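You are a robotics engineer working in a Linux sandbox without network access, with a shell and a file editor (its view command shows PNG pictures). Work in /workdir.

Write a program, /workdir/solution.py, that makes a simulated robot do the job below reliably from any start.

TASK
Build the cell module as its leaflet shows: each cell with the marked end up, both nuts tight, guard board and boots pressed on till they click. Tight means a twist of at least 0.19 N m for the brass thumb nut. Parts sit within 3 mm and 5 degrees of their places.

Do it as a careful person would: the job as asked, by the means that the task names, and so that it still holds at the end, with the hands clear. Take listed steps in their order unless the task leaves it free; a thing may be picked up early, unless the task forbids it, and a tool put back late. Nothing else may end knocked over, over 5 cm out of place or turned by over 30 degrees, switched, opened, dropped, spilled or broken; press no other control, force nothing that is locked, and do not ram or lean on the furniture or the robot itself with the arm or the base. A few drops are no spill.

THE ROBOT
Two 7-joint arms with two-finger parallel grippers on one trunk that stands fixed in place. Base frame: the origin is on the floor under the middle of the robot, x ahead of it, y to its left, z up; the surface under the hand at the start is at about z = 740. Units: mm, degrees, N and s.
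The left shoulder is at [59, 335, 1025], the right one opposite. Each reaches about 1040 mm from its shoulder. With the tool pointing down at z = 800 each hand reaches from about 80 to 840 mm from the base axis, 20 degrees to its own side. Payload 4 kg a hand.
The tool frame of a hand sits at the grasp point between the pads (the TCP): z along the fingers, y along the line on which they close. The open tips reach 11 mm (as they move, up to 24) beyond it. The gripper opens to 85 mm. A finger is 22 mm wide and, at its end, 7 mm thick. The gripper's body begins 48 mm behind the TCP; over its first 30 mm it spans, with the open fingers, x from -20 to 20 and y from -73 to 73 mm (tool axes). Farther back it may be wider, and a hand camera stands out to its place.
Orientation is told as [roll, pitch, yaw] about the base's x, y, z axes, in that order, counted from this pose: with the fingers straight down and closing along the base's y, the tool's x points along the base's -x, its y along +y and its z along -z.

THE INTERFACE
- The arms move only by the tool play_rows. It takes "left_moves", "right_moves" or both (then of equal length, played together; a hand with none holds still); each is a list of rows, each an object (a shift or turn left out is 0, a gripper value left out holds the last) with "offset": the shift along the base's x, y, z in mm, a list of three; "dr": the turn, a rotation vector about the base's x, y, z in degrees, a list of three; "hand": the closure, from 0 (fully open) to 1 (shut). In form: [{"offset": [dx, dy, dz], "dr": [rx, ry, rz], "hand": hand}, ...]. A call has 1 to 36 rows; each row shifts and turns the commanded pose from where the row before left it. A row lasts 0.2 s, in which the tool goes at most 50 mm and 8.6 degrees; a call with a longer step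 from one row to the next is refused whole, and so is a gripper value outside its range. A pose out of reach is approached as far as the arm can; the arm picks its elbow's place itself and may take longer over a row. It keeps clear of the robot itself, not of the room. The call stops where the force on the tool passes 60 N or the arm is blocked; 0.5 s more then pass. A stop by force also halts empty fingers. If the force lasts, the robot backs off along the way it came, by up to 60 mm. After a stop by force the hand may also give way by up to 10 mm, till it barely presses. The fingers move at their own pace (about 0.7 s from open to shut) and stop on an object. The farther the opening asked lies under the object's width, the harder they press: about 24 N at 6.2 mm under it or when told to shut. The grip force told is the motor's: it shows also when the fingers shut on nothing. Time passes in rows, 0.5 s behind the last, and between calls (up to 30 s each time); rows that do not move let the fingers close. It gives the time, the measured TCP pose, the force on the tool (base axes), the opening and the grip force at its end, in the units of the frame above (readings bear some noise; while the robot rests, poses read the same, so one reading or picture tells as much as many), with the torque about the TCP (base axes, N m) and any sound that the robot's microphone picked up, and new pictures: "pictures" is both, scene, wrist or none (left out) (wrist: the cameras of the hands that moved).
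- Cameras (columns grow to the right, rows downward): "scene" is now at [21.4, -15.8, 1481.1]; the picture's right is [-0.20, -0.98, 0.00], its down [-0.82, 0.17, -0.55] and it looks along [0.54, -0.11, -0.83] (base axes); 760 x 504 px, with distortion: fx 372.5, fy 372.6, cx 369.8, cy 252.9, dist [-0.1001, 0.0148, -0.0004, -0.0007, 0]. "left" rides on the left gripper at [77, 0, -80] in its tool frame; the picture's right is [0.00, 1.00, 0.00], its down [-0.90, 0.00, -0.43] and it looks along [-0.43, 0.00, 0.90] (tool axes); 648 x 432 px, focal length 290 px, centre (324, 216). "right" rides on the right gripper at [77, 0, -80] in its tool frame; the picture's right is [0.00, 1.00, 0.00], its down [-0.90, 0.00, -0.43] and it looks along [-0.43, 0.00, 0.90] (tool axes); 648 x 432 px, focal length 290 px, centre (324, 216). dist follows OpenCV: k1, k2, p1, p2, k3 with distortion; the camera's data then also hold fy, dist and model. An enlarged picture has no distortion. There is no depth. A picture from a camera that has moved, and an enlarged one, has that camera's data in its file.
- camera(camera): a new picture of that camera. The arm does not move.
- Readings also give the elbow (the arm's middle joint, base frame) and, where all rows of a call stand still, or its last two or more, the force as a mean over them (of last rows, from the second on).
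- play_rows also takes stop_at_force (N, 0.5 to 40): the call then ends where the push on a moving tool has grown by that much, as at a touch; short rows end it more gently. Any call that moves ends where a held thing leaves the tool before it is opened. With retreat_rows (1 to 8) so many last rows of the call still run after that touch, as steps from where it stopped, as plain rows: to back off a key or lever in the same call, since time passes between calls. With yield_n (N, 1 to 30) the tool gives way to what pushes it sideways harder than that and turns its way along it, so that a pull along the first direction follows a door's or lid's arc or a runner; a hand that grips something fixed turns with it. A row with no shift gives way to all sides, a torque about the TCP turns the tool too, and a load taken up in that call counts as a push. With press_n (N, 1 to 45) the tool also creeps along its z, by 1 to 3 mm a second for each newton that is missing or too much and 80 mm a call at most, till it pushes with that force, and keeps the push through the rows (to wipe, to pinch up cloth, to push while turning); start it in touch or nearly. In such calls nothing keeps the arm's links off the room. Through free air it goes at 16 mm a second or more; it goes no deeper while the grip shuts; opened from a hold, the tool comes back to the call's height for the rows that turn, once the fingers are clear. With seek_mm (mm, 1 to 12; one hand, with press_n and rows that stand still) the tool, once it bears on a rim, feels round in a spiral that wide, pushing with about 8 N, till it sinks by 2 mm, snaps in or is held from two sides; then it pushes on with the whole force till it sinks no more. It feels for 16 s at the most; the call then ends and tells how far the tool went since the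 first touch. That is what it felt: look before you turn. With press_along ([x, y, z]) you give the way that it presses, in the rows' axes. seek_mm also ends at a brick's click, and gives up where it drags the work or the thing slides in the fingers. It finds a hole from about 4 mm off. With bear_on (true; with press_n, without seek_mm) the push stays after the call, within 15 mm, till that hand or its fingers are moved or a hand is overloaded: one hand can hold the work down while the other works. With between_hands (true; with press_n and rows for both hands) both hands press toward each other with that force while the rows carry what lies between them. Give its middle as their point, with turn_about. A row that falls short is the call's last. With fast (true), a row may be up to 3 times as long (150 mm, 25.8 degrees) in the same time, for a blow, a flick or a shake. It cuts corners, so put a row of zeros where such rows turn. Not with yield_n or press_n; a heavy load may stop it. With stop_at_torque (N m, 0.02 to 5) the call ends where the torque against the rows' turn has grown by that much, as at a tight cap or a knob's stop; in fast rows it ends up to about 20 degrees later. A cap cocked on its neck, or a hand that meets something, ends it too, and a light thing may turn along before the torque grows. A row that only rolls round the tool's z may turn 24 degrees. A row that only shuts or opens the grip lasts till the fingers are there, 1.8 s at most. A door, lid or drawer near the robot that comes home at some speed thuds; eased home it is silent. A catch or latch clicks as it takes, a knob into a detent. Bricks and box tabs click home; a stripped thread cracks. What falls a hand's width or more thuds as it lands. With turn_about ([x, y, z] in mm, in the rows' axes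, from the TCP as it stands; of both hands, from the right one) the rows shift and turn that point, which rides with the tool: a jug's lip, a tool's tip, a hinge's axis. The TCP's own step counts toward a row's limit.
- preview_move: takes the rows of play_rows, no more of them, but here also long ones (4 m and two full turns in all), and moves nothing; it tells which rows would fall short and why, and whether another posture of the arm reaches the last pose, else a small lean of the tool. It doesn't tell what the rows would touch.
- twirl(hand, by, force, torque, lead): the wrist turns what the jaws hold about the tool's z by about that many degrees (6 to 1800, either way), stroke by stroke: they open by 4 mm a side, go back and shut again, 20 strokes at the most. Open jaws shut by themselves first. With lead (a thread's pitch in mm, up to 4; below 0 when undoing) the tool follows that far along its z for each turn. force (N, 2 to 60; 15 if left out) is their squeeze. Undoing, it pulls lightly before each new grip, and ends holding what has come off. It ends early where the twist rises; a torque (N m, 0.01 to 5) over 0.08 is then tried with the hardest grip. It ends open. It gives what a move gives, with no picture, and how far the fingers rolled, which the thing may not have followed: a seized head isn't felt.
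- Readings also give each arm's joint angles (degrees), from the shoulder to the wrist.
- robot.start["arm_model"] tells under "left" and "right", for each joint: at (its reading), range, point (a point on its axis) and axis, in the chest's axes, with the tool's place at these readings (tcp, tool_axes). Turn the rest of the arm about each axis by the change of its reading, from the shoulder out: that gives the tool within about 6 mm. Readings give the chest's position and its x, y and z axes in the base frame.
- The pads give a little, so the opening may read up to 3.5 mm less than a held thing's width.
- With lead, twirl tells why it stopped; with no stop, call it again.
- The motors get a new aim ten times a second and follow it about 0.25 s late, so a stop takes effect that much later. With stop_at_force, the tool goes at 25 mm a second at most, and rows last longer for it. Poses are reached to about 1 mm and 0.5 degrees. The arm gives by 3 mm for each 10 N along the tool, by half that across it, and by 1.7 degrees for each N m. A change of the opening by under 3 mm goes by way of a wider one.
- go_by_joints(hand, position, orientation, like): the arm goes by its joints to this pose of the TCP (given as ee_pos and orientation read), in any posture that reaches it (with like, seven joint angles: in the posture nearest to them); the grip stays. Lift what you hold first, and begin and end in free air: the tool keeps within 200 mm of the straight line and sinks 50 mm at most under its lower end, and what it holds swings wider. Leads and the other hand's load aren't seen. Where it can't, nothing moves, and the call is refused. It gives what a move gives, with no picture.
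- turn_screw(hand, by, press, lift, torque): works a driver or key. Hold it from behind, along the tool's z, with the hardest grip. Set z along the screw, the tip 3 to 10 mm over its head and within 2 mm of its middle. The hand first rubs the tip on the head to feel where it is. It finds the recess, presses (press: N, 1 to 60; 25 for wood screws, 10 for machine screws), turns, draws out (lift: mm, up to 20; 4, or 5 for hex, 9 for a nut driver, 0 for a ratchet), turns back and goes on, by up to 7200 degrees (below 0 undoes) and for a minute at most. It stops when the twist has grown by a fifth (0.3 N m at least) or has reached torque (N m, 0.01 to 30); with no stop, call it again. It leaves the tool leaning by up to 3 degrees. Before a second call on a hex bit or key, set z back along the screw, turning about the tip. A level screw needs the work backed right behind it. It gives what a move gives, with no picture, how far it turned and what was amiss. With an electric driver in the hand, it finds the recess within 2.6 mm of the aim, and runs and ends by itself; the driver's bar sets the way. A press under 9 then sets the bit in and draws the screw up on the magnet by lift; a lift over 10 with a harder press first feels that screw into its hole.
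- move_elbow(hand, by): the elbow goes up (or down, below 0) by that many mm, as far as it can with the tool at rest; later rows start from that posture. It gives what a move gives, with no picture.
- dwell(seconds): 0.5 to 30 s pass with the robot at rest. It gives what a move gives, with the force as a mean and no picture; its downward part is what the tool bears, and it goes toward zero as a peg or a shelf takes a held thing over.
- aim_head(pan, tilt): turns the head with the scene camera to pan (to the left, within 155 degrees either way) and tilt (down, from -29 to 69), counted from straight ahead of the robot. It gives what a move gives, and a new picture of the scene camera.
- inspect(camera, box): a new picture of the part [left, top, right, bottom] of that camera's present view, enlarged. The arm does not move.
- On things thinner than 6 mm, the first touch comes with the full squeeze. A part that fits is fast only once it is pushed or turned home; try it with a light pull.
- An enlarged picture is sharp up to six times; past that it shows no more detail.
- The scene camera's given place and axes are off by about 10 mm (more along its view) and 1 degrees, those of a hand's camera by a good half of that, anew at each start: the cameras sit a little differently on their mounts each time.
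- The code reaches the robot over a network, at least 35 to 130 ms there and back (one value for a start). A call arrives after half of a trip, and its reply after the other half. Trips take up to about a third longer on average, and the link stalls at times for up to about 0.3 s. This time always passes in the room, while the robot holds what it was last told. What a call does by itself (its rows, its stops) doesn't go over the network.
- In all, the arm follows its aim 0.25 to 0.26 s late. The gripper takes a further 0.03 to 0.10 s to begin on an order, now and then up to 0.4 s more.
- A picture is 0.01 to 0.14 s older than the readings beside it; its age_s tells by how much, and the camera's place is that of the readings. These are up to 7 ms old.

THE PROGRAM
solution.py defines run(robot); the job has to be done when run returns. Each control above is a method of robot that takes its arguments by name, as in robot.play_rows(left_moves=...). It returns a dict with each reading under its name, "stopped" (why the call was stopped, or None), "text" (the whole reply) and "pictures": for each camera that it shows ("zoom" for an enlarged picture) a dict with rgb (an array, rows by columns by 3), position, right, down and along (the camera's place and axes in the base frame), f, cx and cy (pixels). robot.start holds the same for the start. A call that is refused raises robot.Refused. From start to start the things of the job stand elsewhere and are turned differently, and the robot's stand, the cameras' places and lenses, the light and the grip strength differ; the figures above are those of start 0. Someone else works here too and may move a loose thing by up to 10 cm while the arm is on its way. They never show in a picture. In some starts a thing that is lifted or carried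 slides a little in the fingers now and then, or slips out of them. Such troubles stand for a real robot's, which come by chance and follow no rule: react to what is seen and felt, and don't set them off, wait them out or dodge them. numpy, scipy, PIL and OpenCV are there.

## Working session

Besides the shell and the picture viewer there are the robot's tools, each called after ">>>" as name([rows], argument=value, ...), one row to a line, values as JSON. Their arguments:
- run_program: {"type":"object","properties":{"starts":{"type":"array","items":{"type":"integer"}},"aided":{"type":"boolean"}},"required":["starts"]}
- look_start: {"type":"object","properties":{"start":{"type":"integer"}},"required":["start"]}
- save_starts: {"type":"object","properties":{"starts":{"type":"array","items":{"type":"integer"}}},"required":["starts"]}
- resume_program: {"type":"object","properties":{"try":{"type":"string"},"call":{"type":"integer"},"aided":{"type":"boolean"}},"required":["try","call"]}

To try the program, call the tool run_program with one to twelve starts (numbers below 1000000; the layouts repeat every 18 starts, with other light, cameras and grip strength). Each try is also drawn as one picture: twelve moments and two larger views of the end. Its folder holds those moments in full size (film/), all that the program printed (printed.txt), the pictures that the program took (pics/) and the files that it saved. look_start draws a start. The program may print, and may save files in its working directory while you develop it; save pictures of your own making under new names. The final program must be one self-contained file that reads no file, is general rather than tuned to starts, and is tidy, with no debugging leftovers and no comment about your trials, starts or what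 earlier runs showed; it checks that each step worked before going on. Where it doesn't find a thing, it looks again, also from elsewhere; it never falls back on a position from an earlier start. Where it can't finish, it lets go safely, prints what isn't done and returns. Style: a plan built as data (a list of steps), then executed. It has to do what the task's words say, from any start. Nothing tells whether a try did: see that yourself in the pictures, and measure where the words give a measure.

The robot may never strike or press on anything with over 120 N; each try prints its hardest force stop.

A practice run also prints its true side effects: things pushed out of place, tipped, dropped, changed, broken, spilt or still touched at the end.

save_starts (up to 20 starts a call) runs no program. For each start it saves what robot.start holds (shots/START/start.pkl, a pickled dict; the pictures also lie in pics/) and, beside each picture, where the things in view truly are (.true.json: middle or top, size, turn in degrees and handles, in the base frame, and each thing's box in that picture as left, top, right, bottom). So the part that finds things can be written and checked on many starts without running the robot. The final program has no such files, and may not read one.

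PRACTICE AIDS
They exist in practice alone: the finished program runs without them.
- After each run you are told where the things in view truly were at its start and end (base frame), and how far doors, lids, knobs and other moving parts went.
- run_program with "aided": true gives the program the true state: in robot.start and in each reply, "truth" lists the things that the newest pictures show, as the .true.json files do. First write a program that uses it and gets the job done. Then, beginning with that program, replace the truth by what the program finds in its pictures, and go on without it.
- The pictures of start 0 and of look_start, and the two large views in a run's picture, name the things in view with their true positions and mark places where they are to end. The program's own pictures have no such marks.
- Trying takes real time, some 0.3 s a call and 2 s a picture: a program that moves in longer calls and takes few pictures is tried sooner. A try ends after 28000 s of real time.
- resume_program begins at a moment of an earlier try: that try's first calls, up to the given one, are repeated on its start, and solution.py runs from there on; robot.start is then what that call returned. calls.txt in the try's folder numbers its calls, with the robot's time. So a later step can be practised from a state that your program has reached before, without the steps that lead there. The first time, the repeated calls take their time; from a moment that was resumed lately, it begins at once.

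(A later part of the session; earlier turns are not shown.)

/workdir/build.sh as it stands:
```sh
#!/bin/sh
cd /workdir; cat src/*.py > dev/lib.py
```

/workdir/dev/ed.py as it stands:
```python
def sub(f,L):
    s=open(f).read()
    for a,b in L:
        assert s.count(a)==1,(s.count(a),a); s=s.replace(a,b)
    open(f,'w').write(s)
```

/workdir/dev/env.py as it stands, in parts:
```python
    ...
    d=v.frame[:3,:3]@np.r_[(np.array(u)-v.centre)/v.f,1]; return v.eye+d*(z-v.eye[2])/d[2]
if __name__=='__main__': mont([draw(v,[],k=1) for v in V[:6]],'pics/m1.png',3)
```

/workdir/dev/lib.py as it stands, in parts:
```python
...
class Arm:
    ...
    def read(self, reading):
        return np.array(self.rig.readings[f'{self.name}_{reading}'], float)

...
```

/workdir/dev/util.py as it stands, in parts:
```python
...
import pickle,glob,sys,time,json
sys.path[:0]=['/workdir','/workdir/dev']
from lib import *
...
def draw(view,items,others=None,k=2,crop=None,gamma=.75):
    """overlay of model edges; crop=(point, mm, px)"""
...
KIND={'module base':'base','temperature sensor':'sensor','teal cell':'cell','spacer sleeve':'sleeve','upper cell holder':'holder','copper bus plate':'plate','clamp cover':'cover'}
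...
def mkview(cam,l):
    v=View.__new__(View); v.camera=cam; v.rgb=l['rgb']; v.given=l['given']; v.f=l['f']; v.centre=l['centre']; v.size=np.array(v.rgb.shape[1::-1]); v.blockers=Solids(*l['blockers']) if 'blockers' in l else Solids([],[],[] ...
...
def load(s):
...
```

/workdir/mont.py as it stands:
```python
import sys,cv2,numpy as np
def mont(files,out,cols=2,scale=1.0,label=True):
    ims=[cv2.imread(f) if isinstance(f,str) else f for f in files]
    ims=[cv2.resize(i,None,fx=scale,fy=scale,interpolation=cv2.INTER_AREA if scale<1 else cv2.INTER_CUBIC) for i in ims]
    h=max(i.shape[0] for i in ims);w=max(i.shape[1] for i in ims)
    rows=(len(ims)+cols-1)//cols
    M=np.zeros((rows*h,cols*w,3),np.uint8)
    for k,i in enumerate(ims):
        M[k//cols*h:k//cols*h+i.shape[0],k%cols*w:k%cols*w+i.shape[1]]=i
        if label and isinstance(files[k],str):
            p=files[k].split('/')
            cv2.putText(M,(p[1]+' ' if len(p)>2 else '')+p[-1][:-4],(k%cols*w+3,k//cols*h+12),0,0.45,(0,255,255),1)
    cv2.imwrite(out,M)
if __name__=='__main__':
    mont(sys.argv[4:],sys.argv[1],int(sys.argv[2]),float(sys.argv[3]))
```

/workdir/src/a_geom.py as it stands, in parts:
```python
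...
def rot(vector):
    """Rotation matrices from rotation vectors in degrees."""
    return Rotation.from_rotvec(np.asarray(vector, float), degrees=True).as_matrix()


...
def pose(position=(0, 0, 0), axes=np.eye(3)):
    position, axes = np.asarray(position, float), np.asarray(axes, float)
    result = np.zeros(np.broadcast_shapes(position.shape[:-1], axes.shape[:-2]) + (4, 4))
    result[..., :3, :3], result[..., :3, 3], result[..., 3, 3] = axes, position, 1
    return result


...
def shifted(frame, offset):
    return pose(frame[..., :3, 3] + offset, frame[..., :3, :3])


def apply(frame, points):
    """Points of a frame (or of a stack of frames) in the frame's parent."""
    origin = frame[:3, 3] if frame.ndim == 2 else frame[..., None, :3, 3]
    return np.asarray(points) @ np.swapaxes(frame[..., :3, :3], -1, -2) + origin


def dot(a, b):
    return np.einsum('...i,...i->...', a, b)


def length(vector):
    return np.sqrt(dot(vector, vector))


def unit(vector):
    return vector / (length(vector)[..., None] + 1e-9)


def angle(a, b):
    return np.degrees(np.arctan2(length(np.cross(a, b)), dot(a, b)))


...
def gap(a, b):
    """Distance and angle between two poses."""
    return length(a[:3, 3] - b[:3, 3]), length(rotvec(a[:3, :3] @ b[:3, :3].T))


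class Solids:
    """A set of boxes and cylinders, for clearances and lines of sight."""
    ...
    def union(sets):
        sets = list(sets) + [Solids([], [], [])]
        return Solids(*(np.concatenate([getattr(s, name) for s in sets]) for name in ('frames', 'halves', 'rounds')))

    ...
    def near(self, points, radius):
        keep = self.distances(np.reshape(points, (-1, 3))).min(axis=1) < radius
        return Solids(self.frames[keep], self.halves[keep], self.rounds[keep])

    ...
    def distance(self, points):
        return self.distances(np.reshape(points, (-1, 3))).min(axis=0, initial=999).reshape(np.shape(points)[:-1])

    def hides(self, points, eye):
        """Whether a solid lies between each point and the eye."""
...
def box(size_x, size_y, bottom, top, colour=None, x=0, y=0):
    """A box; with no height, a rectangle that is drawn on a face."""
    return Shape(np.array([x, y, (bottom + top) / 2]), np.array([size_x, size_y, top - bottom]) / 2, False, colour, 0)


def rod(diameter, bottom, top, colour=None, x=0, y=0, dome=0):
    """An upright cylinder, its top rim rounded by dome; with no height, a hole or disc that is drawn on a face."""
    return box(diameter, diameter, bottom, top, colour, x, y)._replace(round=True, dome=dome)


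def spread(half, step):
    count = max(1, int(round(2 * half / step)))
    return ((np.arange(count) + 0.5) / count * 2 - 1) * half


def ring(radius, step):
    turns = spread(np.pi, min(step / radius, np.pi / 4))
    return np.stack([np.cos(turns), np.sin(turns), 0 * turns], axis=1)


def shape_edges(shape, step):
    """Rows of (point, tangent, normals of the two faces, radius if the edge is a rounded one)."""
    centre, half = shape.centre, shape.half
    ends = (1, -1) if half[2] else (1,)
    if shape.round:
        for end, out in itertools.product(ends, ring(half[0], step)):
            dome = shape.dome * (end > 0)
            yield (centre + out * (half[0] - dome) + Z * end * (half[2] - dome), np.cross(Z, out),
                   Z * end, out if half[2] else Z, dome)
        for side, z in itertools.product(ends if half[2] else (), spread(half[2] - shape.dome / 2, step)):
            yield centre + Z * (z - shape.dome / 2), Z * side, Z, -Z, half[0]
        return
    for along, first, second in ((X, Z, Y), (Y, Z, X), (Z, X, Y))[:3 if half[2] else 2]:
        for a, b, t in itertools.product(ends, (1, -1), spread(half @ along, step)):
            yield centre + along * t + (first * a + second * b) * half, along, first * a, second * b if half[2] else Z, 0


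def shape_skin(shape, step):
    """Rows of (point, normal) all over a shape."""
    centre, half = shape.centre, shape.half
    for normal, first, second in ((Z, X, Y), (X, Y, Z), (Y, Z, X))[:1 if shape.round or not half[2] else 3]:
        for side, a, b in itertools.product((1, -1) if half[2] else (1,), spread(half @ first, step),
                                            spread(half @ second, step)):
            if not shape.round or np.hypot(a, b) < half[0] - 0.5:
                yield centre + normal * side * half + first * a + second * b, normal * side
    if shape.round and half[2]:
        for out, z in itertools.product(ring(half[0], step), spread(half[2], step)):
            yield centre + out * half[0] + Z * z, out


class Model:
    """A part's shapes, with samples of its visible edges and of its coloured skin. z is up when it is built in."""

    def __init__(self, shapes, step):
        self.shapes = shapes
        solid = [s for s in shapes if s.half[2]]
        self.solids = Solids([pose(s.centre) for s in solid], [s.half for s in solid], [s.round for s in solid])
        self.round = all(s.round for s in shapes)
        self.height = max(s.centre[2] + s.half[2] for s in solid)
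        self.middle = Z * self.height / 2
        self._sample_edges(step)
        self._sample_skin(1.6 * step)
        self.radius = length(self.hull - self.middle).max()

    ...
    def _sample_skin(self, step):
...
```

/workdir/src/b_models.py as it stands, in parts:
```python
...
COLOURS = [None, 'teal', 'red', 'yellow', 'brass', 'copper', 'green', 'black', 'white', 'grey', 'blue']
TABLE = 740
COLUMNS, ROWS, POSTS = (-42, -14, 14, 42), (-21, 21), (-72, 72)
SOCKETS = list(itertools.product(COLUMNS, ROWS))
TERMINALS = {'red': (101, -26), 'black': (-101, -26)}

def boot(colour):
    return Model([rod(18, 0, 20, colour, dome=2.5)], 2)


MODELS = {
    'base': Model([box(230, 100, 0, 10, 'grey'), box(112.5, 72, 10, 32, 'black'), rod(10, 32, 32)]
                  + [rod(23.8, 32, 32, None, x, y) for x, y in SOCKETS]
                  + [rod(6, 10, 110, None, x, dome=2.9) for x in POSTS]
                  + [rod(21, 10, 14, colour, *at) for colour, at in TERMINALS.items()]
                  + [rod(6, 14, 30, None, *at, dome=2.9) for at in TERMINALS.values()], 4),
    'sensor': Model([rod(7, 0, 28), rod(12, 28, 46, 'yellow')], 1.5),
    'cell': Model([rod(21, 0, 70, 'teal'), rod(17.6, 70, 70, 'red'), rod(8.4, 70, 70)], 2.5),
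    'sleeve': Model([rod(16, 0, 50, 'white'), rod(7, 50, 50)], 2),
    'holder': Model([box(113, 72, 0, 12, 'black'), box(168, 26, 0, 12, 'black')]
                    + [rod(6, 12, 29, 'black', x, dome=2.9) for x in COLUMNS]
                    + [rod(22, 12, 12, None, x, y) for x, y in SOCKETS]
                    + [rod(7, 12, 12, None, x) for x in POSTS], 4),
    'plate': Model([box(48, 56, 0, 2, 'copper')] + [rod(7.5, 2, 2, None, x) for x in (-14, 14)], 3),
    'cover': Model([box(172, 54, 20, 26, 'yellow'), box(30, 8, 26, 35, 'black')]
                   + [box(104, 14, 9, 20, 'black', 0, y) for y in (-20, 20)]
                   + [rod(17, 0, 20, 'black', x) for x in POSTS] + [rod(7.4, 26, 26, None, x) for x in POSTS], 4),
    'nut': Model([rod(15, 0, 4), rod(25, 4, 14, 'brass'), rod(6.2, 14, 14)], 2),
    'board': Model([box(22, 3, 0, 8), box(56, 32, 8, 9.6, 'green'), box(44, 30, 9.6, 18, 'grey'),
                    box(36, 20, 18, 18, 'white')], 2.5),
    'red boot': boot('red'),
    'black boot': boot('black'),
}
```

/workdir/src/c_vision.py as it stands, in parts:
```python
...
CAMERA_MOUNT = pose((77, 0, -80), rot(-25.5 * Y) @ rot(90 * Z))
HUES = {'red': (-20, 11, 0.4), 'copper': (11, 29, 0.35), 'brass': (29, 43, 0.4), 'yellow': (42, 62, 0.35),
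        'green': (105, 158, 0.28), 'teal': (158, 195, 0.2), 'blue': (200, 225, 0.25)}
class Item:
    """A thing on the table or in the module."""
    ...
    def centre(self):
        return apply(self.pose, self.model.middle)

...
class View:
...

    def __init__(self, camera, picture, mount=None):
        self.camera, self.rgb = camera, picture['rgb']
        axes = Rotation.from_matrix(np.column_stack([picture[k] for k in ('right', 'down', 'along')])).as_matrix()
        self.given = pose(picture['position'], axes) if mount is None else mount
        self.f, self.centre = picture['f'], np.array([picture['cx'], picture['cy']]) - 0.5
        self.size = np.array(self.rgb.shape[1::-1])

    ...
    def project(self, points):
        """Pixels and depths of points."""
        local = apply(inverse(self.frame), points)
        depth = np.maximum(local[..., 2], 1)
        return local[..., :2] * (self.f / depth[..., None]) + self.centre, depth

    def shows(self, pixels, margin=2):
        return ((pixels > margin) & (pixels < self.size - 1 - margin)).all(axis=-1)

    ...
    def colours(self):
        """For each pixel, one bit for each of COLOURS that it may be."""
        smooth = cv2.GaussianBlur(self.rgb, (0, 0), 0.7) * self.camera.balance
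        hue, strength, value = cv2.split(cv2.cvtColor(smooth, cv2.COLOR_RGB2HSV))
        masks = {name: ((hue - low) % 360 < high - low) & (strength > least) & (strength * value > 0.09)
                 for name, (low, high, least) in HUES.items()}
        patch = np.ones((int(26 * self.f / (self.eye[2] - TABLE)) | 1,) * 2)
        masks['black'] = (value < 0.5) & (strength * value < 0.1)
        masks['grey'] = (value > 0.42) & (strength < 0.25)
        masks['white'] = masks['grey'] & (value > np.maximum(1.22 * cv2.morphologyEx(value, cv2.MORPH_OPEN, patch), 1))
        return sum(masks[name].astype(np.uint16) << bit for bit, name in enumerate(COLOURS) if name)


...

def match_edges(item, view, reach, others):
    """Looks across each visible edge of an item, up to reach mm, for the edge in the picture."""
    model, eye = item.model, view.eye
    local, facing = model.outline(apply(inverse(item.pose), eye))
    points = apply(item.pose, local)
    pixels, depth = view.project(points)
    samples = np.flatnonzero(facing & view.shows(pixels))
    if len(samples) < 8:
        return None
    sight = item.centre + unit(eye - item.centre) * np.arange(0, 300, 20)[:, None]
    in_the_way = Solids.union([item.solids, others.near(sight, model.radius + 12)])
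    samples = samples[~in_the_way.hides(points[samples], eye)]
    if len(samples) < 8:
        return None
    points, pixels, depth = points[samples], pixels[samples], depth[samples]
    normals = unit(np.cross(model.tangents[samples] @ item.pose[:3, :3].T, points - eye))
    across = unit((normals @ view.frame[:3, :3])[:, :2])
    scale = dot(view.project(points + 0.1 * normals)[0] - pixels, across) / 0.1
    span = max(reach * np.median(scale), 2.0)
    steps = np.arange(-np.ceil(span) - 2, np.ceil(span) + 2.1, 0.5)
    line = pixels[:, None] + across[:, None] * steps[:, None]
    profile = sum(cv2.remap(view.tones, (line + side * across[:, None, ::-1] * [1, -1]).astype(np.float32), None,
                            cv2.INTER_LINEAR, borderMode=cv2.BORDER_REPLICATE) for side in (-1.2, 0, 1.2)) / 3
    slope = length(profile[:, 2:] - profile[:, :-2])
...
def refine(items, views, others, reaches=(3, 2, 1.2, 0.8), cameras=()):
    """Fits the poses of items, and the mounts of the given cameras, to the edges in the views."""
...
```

View /workdir/pics/m.png

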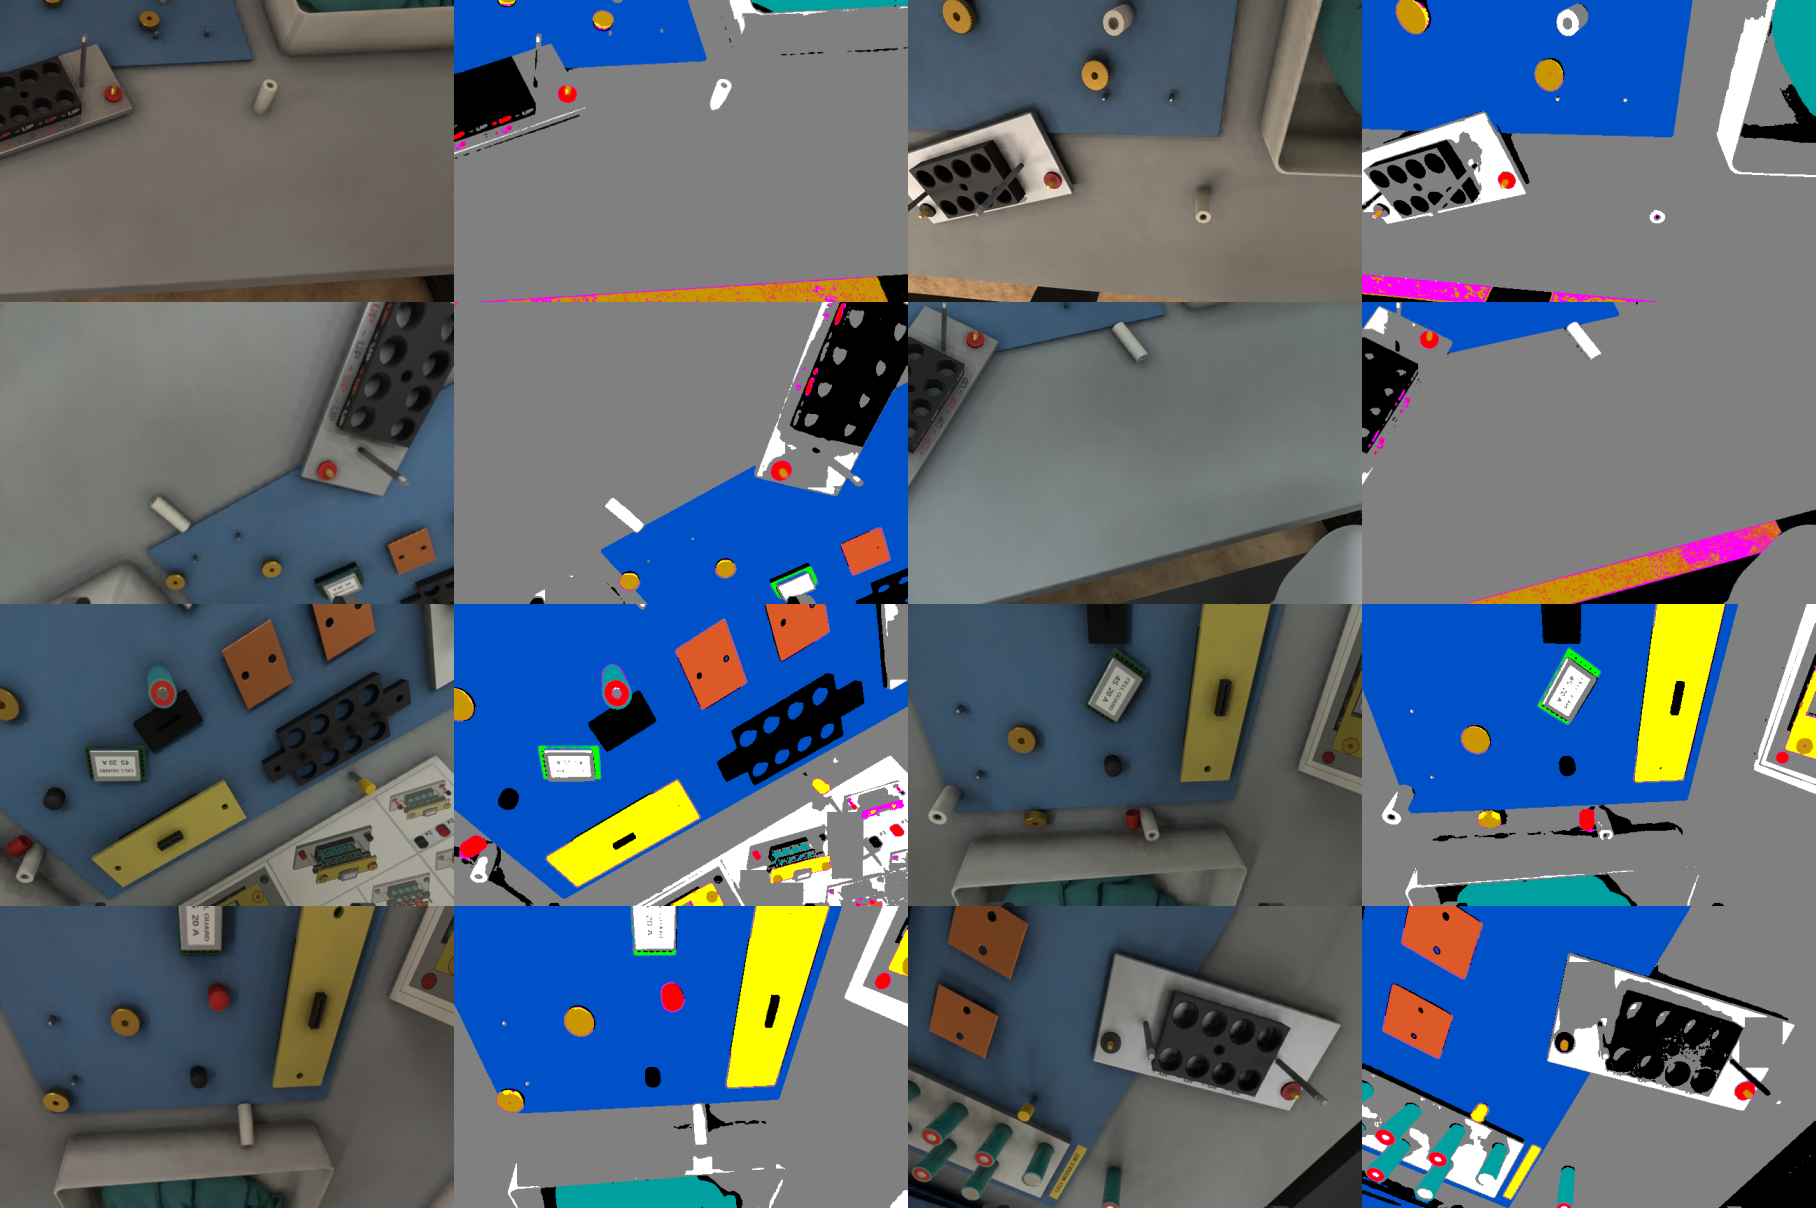

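```bash
cd /workdir && python3 - <<'E'
import sys,pickle; sys.path.insert(0,'/workdir/dev')
from ed import sub
sub('src/a_geom.py',[('''def shape_edges(shape, step):''','''def faces(shape):
    """Which ways along z a shape's flat faces look; a mark at the very bottom looks down."""
    return (1, -1) if shape.half[2] else (1,) if shape.centre[2] else (-1,)


def shape_edges(shape, step):'''),
('''    centre, half = shape.centre, shape.half
    ends = (1, -1) if half[2] else (1,)
''','''    centre, half, ends = shape.centre, shape.half, faces(shape)
'''),("Z * end, out if half[2] else Z, dome)","Z * end, out if half[2] else Z * end, dome)"),
('''itertools.product((1, -1) if half[2] else (1,), spread(half @ first, step),
                                            spread(half @ second, step)):''','''itertools.product(faces(shape), spread(half @ first, step), spread(half @ second, step)):'''),
('''    def __init__(self, shapes, step):
        self.shapes = shapes
''','''    def __init__(self, key, step, shapes):
        self.key, self.shapes = COLOURS.index(key), shapes
'''),("self._sample_skin(1.6 * step)","self._sample_skin(1.2 * step)")])
s=open('src/b_models.py').read()
s=s[:s.index('def boot')]+'''def boot(colour):
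    return Model(colour, 2, [rod(18, 0, 20, colour, dome=2.5), rod(7.5, 0, 0)])


MODELS = {
    'mat': Model('blue', 8, [box(330, 580, 0, 6, 'blue'), box(261, 100, 6, 18, 'grey', -6.5, 216),
                             box(30, 60, 6, 16, None, 11, -92), *(box(38, 34, 6, 16, None, 11, y) for y in (4, 89)),
                             *(rod(4, 6, 17, None, -122, y) for y in (-241, -175))]),
    'base': Model('red', 4, [box(230, 100, 0, 10, 'grey'), box(112.5, 72, 10, 32, 'black'), rod(10, 32, 32),
                             *(rod(23.8, 32, 32, None, x, y) for x, y in SOCKETS),
                             *(rod(6, 10, 110, None, x, dome=2.9) for x in POSTS),
                             *(rod(21, 10, 14, colour, *at) for colour, at in TERMINALS.items()),
                             *(rod(6, 14, 30, None, *at, dome=2.9) for at in TERMINALS.values())]),
    'cover': Model('yellow', 4, [box(172, 54, 20, 26, 'yellow'), box(30, 8, 26, 35, 'black'),
                                 *(box(104, 14, 9, 20, None, 0, y) for y in (-20, 20)),
                                 *(rod(17, 0, 20, None, x) for x in POSTS), *(rod(7.4, 26, 26, None, x) for x in POSTS)]),
    'holder': Model('black', 4, [box(113, 72, 0, 12, 'black'), box(168, 26, 0, 12, 'black'),
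                                 *(rod(6, 12, 29, 'black', x, dome=2.9) for x in COLUMNS),
                                 *(rod(22, 12, 12, None, x, y) for x, y in SOCKETS),
                                 *(rod(7, 12, 12, None, x) for x in POSTS)]),
    'cell': Model('teal', 2.5, [rod(21, 0, 70, 'teal'), rod(17.6, 70, 70, 'red'), rod(8.4, 70, 70), rod(17.6, 0, 0, 'grey')]),
    'plate': Model('copper', 3, [box(48, 56, 0, 2, 'copper'), *(rod(7.5, 2, 2, None, x) for x in (-14, 14))]),
    'board': Model('green', 2.5, [box(22, 3, 0, 8), box(56, 32, 8, 9.6, 'green'), box(44, 30, 9.6, 18, 'grey'),
                                  box(36, 20, 18, 18, 'grey')]),
    'sensor': Model('yellow', 1.5, [rod(7, 0, 28), rod(12, 28, 46, 'yellow')]),
    'nut': Model('brass', 2, [rod(15, 0, 4), rod(25, 4, 14, 'brass'), rod(6.2, 14, 14), rod(7, 0, 0)]),
    'red boot': boot('red'),
    'black boot': boot('black'),
    'sleeve': Model('white', 2, [rod(16, 0, 50, 'white'), rod(7, 50, 50), rod(7, 0, 0)]),
}

TUMBLED = [rot(heading * Z) @ rot(tilt * Y) for tilt in range(0, 181, 15)
           for heading in spread(180, 15 / max(np.sin(np.radians(tilt)), 0.01))]


def level(step, rolls=(0,), turn=180):
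    """Orientations of a part that lies flat, or is rolled about its long side."""
    return [rot(yaw * Z) @ rot(roll * X) for yaw in range(0, turn, step) for roll in rolls]


Stock = namedtuple('Stock', 'count orientations heights')
KIT = {
    'mat': Stock(1, level(3, turn=360), [0]),
    'base': Stock(1, level(4, turn=360), [3]),
    'cover': Stock(1, level(5), [4]),
    'holder': Stock(1, level(5), [4]),
    'cell': Stock(8, TUMBLED, [3]),
    'plate': Stock(2, level(10), [3, 16]),
    'board': Stock(1, level(10, (-28, 0, 28)), [6]),
    'sensor': Stock(1, TUMBLED, [3]),
    'nut': Stock(2, TUMBLED, [3]),
    'red boot': Stock(1, TUMBLED, [3]),
    'black boot': Stock(1, TUMBLED, [3]),
    'sleeve': Stock(2, TUMBLED, [3]),
}


'''
open('src/b_models.py','w').write(s)
sub('src/c_vision.py',[("'brass': (29, 43, 0.4), 'yellow': (42, 62, 0.35)","'brass': (29, 48, 0.35), 'yellow': (41, 62, 0.35)"),("(value < 0.5) & (strength * value < 0.1)","(value < 0.55) & (strength * value < 0.1)"),
('''    def __init__(self, camera, picture, mount=None):
        self.camera, self.rgb = camera, picture['rgb']''','''    def __init__(self, camera, picture, mount=None, blockers=Solids.union([])):
        self.camera, self.rgb, self.blockers = camera, picture['rgb'], blockers'''),
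('''def match_edges(item, view, reach, others):''','''def in_sight(item, view, points, facing, others):
    """Indices of those points of an item that the view shows."""
    samples = np.flatnonzero(facing & view.shows(view.project(points)[0]))
    if len(samples) == 0:
        return samples
    sight = item.centre + unit(view.eye - item.centre) * np.arange(0, 300, 20)[:, None]
    nearby = Solids.union([others, view.blockers]).near(sight, item.model.radius + 12)
    return samples[~Solids.union([item.solids, nearby]).hides(points[samples], view.eye)]


def match_edges(item, view, reach, others):'''),
('''    pixels, depth = view.project(points)
    samples = np.flatnonzero(facing & view.shows(pixels))
    if len(samples) < 8:
        return None
    sight = item.centre + unit(eye - item.centre) * np.arange(0, 300, 20)[:, None]
    in_the_way = Solids.union([item.solids, others.near(sight, model.radius + 12)])
    samples = samples[~in_the_way.hides(points[samples], eye)]
    if len(samples) < 8:
        return None
    points, pixels, depth = points[samples], pixels[samples], depth[samples]
''','''    samples = in_sight(item, view, points, facing, others)
    if len(samples) < 8:
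        return None
    points = points[samples]
    pixels = view.project(points)[0]
''')])
open('src/c_vision.py','a').write('''def agreement(item, views, others):
    """How well an item's edges and its colours agree with the views, each from 0 to 1; None if it is out of sight."""
    edges, colours, hits = [], [], []
    model = item.model
    skin, normals = apply(item.pose, model.skin), model.normals @ item.pose[:3, :3].T
    for view in views:
        found = match_edges(item, view, 1, others)
        if found is None:
            continue
        edges.append(found.weights * np.exp(-found.errors ** 2 / (0.8 + 0.3 * dot(found.normals, found.normals))))
        samples = in_sight(item, view, skin, (dot(normals, unit(view.eye - skin)) > 0.3) & (model.colours > 0), others)
        column, row = np.round(view.project(skin[samples])[0]).astype(int).T
        colours.append(model.colours[samples])
        hits.append(view.colours[row, column] >> shaded(model.colours, normals)[samples] & 1)
    if not edges:
        return None
    edges, colours, hits = map(np.concatenate, (edges, colours, hits))
    shares = [(hits[colours == colour].sum() + 1) / (np.sum(colours == colour) + 2) for colour in {*colours, model.key}]
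    return edges.mean(), (np.mean(shares) + min(shares)) / 2


def shaded(colours, normals):
    """White shows as such only where the light falls on it."""
    return np.where((colours == COLOURS.index('white')) & (normals[:, 2] < 0.6), COLOURS.index('grey'), colours)


def quality(item, views, others):
    return np.prod(agreement(item, views, others) or 0)


class Finder:
    """Finds parts in a region by the share of the views that see each colour at each place in space."""

    GRID = 2.5

    def __init__(self, views, middle, half):
        self.views, self.corner = views, middle[:2] - half
        self.size = tuple(int(2 * side / self.GRID) for side in np.broadcast_to(half, 2))
        self.layer = lru_cache(None)(self._layer)

    def _layer(self, level):
        counts, seen = np.zeros((len(COLOURS), *self.size[::-1]), np.uint8), 0.4
        for view in self.views:
            bits = cv2.warpPerspective(view.colours | 1, view.plane((*self.corner, TABLE + level * self.GRID), self.GRID),
                                       self.size, flags=cv2.INTER_NEAREST | cv2.WARP_INVERSE_MAP)
            for colour, count in enumerate(counts):
                count += bits & 1 << colour > 0
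        return counts / np.float32(counts[0] + seen)

    @staticmethod
    def template(model, axes):
        """Places round a turned model's middle, the colour to be seen at each, and its weight."""
        normals = model.normals @ axes.T
        bare = (normals[:, 2] > -0.2) & (model.colours > 0) & ~model.solids.hides(model.skin, 5000 * axes[2])
        points, normals = (model.skin[bare] - model.middle) @ axes.T, normals[bare]
        colours, key = shaded(model.colours[bare], normals), points[model.colours[bare] == model.key]
        kinds = [colour for colour in set(colours) if np.sum(colours == colour) > 3]
        rows = []
        for colour in kinds:
            picked = np.random.default_rng(0).permutation(np.flatnonzero(colours == colour))[:int(20 + model.radius / 3)]
            rows += [(points[i] - normals[i] * (1, 1, 0), colour, 1 / len(picked) / len(kinds)) for i in picked]
        outward = ring(1, 0.4 / (1 + model.radius / 100))
        for out in outward:
            rows.append((key[np.argmax(key @ (out + 0.1 * Z) - 0.05 * length(key[:, :2]))] + out * (4 + model.radius / 25),
                         model.key, -0.7 / len(outward)))
        return rows

    def score(self, model, axes, height):
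        total = np.zeros(self.size[::-1], np.float32)
        rows, columns = total.shape
        for point, colour, weight in self.template(model, axes):
            x, y, level = np.round((point + Z * (height - TABLE)) / self.GRID).astype(int)
            if abs(x) < columns and abs(y) < rows:
                total[max(-y, 0):rows - y, max(-x, 0):columns - x] += (
                    np.float32(weight) * self.layer(level)[colour, max(y, 0):rows + y, max(x, 0):columns + x])
        return total

    def guesses(self, kind, heights, places):
        """For each of the likeliest places, a list of poses that a part of this kind may have there."""
        model = MODELS[kind]
        frames = [pose(Z * (TABLE + height - ((model.hull - model.middle) @ axes[2]).min()), axes)
                  for height in heights for axes in KIT[kind].orientations]
        scores = np.array([self.score(model, frame[:3, :3], frame[2, 3]) + 0.06 * (abs(frame[2, 2]) > 0.99)
                           for frame in frames], np.float16)
        best = scores.max(axis=0).astype(np.float32)
        for _ in range(places):
            row, column = np.unravel_index(best.argmax(), best.shape)
            if best[row, column] < 0.25:
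                return
            cv2.circle(best, (int(column), int(row)), int(0.55 * model.radius / self.GRID) + 2, -1, -1)
            top, left = max(row - 2, 0), max(column - 2, 0)
            around, poses = scores[:, top:row + 3, left:column + 3], []
            for index in np.argsort(-around.max(axis=(1, 2))):
                y, x = np.unravel_index(around[index].argmax(), around.shape[1:])
                frame = shifted(frames[index], (*self.corner + np.array([left + x, top + y]) * self.GRID, 0)) @ pose(-model.middle)
                if all((angle(frame[:3, 2], other[:3, 2]) if model.round else gap(frame, other)[1]) > 40 for other in poses):
                    poses.append(frame)
                if len(poses) > 150 / model.radius:
                    break
            yield poses

    def find(self, kind, count, known, heights=None):
        """Up to count parts of a kind that are none of the known things."""
        solids = Solids.union(item.solids for item in known)
        found = []
        for poses in self.guesses(kind, heights or KIT[kind].heights, count + 8):
            trials = [Item(kind, frame) for frame in poses]
            if solids.distance(trials[0].centre) < -2:
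                continue
            for trial in trials:
                refine([trial], self.views, lambda _: solids, (6, 4, 3, 2, 1.2, 0.8))
            rated = [(quality(trial, self.views, solids), trial) for trial in trials]
            found.append(max(rated, key=lambda pair: pair[0]))
        return sorted(found, key=lambda pair: -pair[0])


''')
sub('src/c_vision.py',[('''    def shows(''','''    def plane(self, corner, scale):
        """The mapping to pixels from a level grid with this corner and spacing."""
        to_ray = self.frame[:3, :3].T @ np.column_stack([X * scale, Y * scale, corner - self.eye])
        return np.array([[self.f, 0, self.centre[0]], [0, self.f, self.centre[1]], [0, 0, 1]]) @ to_ray

    def shows(''')])
E
cat > dev/det.py <<'E'
from util import *
from multiprocessing import Pool
def job(s):
    V,cams,mid,T=load(s); out=[]; t0=time.time()
    F=Finder(V,mid+[-70,0,0],np.array([350,420])); known=[]
    for kind in KIT:
        t=time.time(); R=F.find(kind,KIT[kind].count,known)
        keep=[]
        for q,it in R:
            if all(length(it.centre-o.centre)>14 for _,o in keep): keep.append((q,it))
        n=KIT[kind].count; known+=[it for q,it in keep[:n]]
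        tt=[t_ for t_ in T if KIND.get(t_['name'])==kind]
        err=max([min([length(it.centre-t_['centre']) for q,it in keep[:n]]+[99]) for t_ in tt]+[0])
        out.append(f"{kind}[{time.time()-t:.0f}s] {keep[min(n,len(keep))-1][0] if keep else 0:.2f}/{keep[n][0] if len(keep)>n else 0:.2f}"+(f" ERR{err:.0f}" if err>3 else ''))
    pickle.dump([(i.kind,i.pose) for i in known],open(f'/workdir/dev/cache/items{s}.pkl','wb'))
    return f'{s} '+' '.join(out)
if __name__=='__main__':
    for r in Pool(2).imap(job,[int(a) for a in sys.argv[1:]]): print(r)
E
./build.sh; python3 dev/det.py 18 31
```

```text
18 mat[5s] 0.34/0.08 base[4s] 0.55/0.05 cover[1s] 0.51/0.06 holder[1s] 0.77/0.16 cell[5s] 0.14/0.12 ERR54 plate[3s] 0.71/0.21 board[3s] 0.52/0.07 sensor[4s] 0.77/0.39 nut[6s] 0.49/0.47 red boot[5s] 0.79/0.41 black boot[2s] 0.74/0.44 sleeve[4s] 0.56/0.40 ERR99
31 mat[5s] 0.35/0.08 base[4s] 0.62/0.06 cover[1s] 0.61/0.06 holder[2s] 0.85/0.19 cell[5s] 0.14/0.13 ERR99 plate[3s] 0.79/0.18 board[3s] 0.56/0.03 sensor[3s] 0.62/0.39 nut[5s] 0.48/0.38 red boot[4s] 0.59/0.45 black boot[2s] 0.81/0.51 sleeve[3s] 0.53/0.36 ERR99
```

```bash
cd /workdir && cat > dev/det1.py <<'E'
from util import *
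s=int(sys.argv[1]); V,cams,mid,T=load(s)
items=[Item(*k) for k in pickle.load(open(f'/workdir/dev/cache/items{s}.pkl','rb'))]
F=Finder(V,mid+[-70,0,0],np.array([350,420])); ims=[]
for kind in sys.argv[2:]:
    order=list(KIT); known=[i for i in items if i.kind not in order or order.index(i.kind)<order.index(kind)]
    S=Solids.union(i.solids for i in known)
    for q,it in F.find(kind,KIT[kind].count,known)[:KIT[kind].count+2]:
        print(kind,round(q,2),it.centre,round(angle(it.pose[:3,2],Z)),np.array(agreement(it,V,S)))
        vs=[v for v in V if v.shows(v.project(it.centre)[0],20)]
        for v in (vs*2)[-2:]: ims.append(draw(v,[it],crop=(it.centre,it.model.radius*2.6,180)))
mont(ims,'/workdir/pics/m.png',10)
E
python3 dev/det1.py 18 cell sensor nut 'red boot' 'black boot' sleeve
```

```text
cell 0.62 [563.12 205.49 780.53] 179 [0.67 0.93]
cell 0.57 [615.71 205.02 780.5 ] 1 [0.63 0.91]
cell 0.19 [870.23  49.63 779.32] 172 [0.46 0.4 ]
cell 0.16 [509.6  157.21 779.43] 160 [0.25 0.65]
cell 0.15 [562.46 153.35 777.61] 154 [0.25 0.62]
cell 0.15 [ 585.92 -441.95  765.89] 61 [0.19 0.79]
cell 0.14 [409.3 152.3 778.5] 162 [0.19 0.74]
cell 0.14 [676.95 160.8  778.5 ] 170 [0.23 0.6 ]
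cell 0.12 [ 618.09 -440.26  771.08] 59 [0.15 0.76]
cell 0.11 [676.96 197.75 780.81] 152 [0.19 0.58]
sensor 0.77 [545.83  96.09 768.8 ] 1 [0.79 0.98]
sensor 0.39 [ 742.94 -208.67  762.6 ] 56 [0.41 0.94]
sensor 0.38 [ 853.27 -162.92  760.18] 51 [0.39 0.97]
nut 0.56 [ 476.33 -302.28  751.89] 3 [0.67 0.83]
nut 0.55 [ 476.27 -302.17  752.  ] 3 [0.67 0.82]
nut 0.49 [ 730.2  -270.99  757.82] 75 [0.81 0.6 ]
nut 0.47 [ 565.18 -215.1   752.07] 1 [0.65 0.72]
red boot 0.79 [ 650.15 -194.69  757.35] 2 [0.86 0.92]
red boot 0.78 [ 650.16 -194.71  757.31] 2 [0.85 0.92]
red boot 0.78 [ 650.16 -194.71  757.3 ] 2 [0.85 0.92]
black boot 0.74 [ 630.16 -279.83  749.4 ] 1 [0.85 0.87]
black boot 0.44 [201.52  77.72 757.22] 42 [0.47 0.94]
black boot 0.39 [203.65  54.53 758.89] 143 [0.42 0.93]
sleeve 0.69 [ 686.22 -346.46  764.3 ] 37 [0.74 0.93]
sleeve 0.56 [ 836.24 -195.33  767.66] 152 [0.56 1.  ]
sleeve 0.4 [ 826.35 -177.27  747.48] 100 [0.41 0.96]
sleeve 0.38 [ 357.37 -297.91  765.71] 17 [0.38 0.99]
```

View /workdir/pics/m.png

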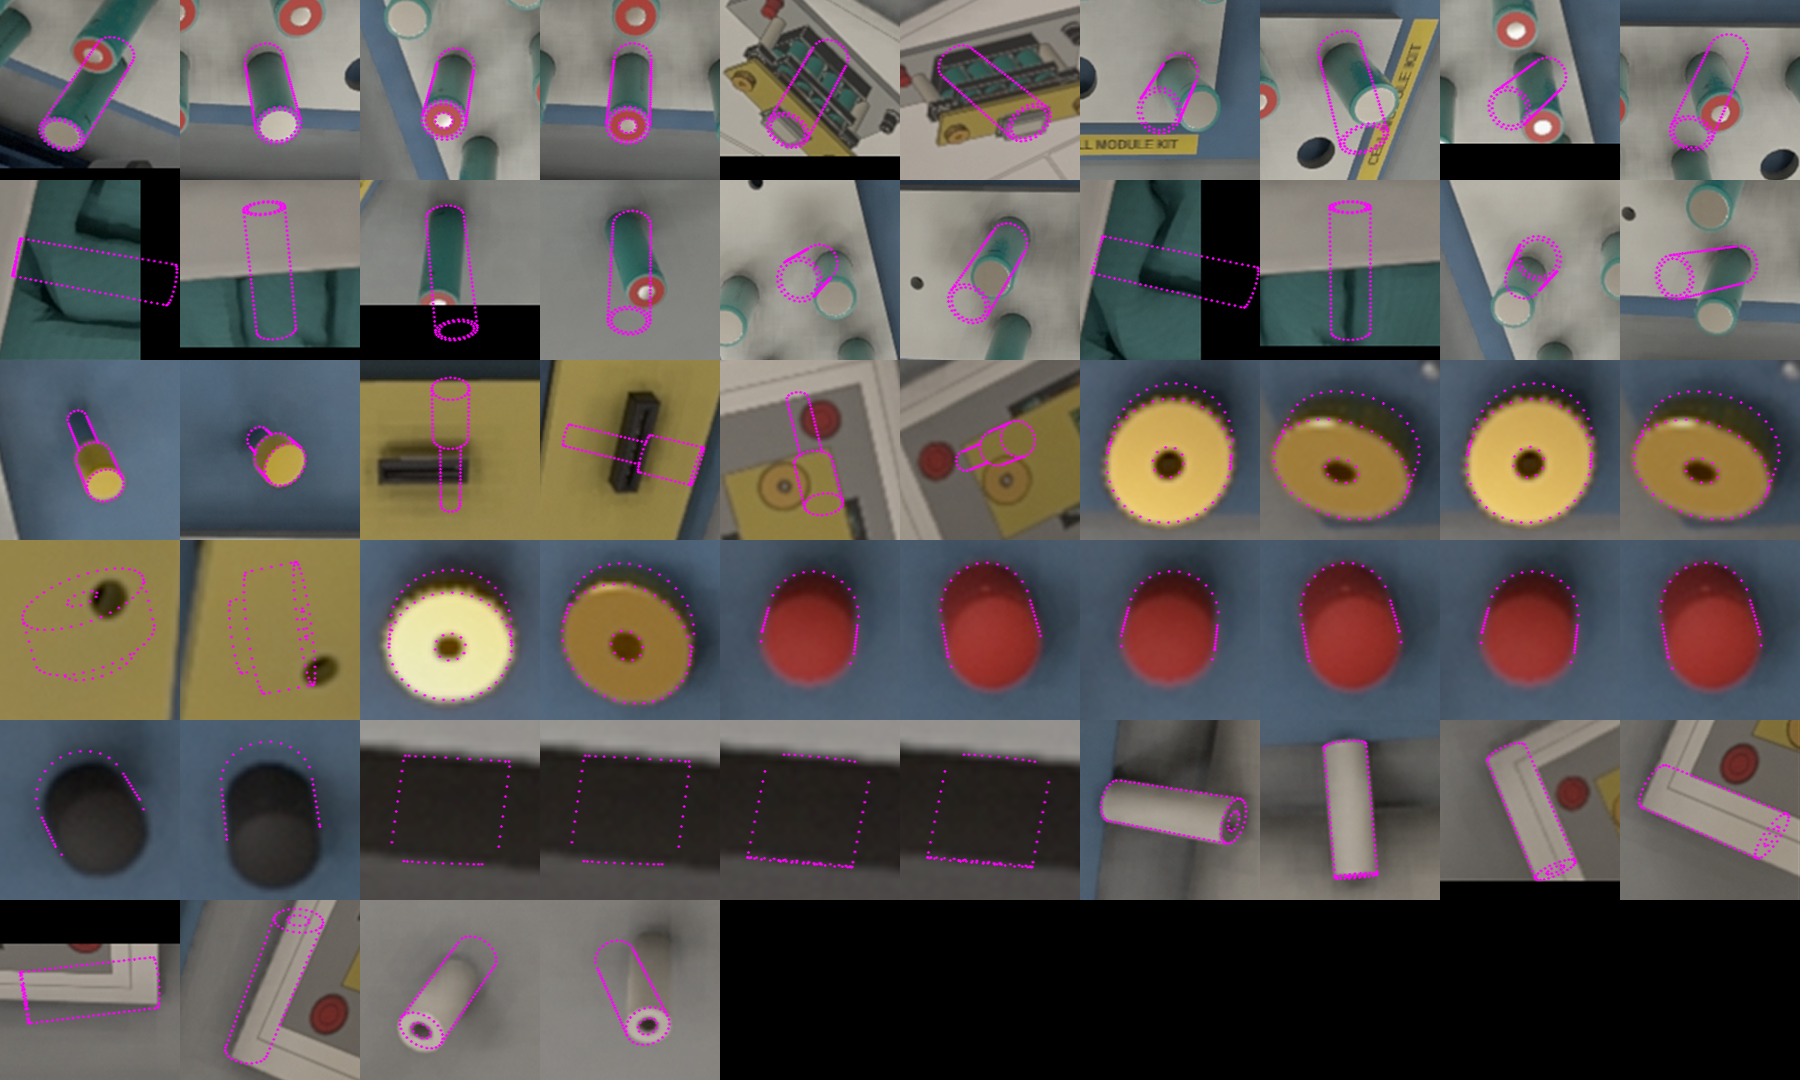

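```bash
cd /workdir && cat > dev/env3.py <<'E'
from util import *
V,cams,mid,T=load(18)
items=[Item(*k) for k in pickle.load(open(f'/workdir/dev/cache/items18.pkl','rb'))]
print(items[0].pose)
MODELS['bin']=Model('grey',6,[box(322,465,0,85,'grey')])
MODELS['leaflet']=Model('grey',6,[box(3,415,0,290,'grey')])
b=Item('bin',pose((624,-602.5,740))); l=Item('leaflet',pose((828,7,740),rot(28*Y)))
L=pickle.load(open(f'/workdir/runs/012_start18/log.pkl','rb')); V.append(mkview(cams['scene'],L['views'][0]))
mont([cv2.resize(draw(V[k],[b,l,items[0]],k=1),(648,432)) for k in (2,3,11,15,16,17,18,5,4)],'/workdir/pics/m.png',3)
E
python3 dev/env3.py
```

```text
[[  1.     0.     0.   625.04]
 [ -0.     1.    -0.   -39.05]
 [ -0.     0.     1.   738.63]
 [  0.     0.     0.     1.  ]]
```

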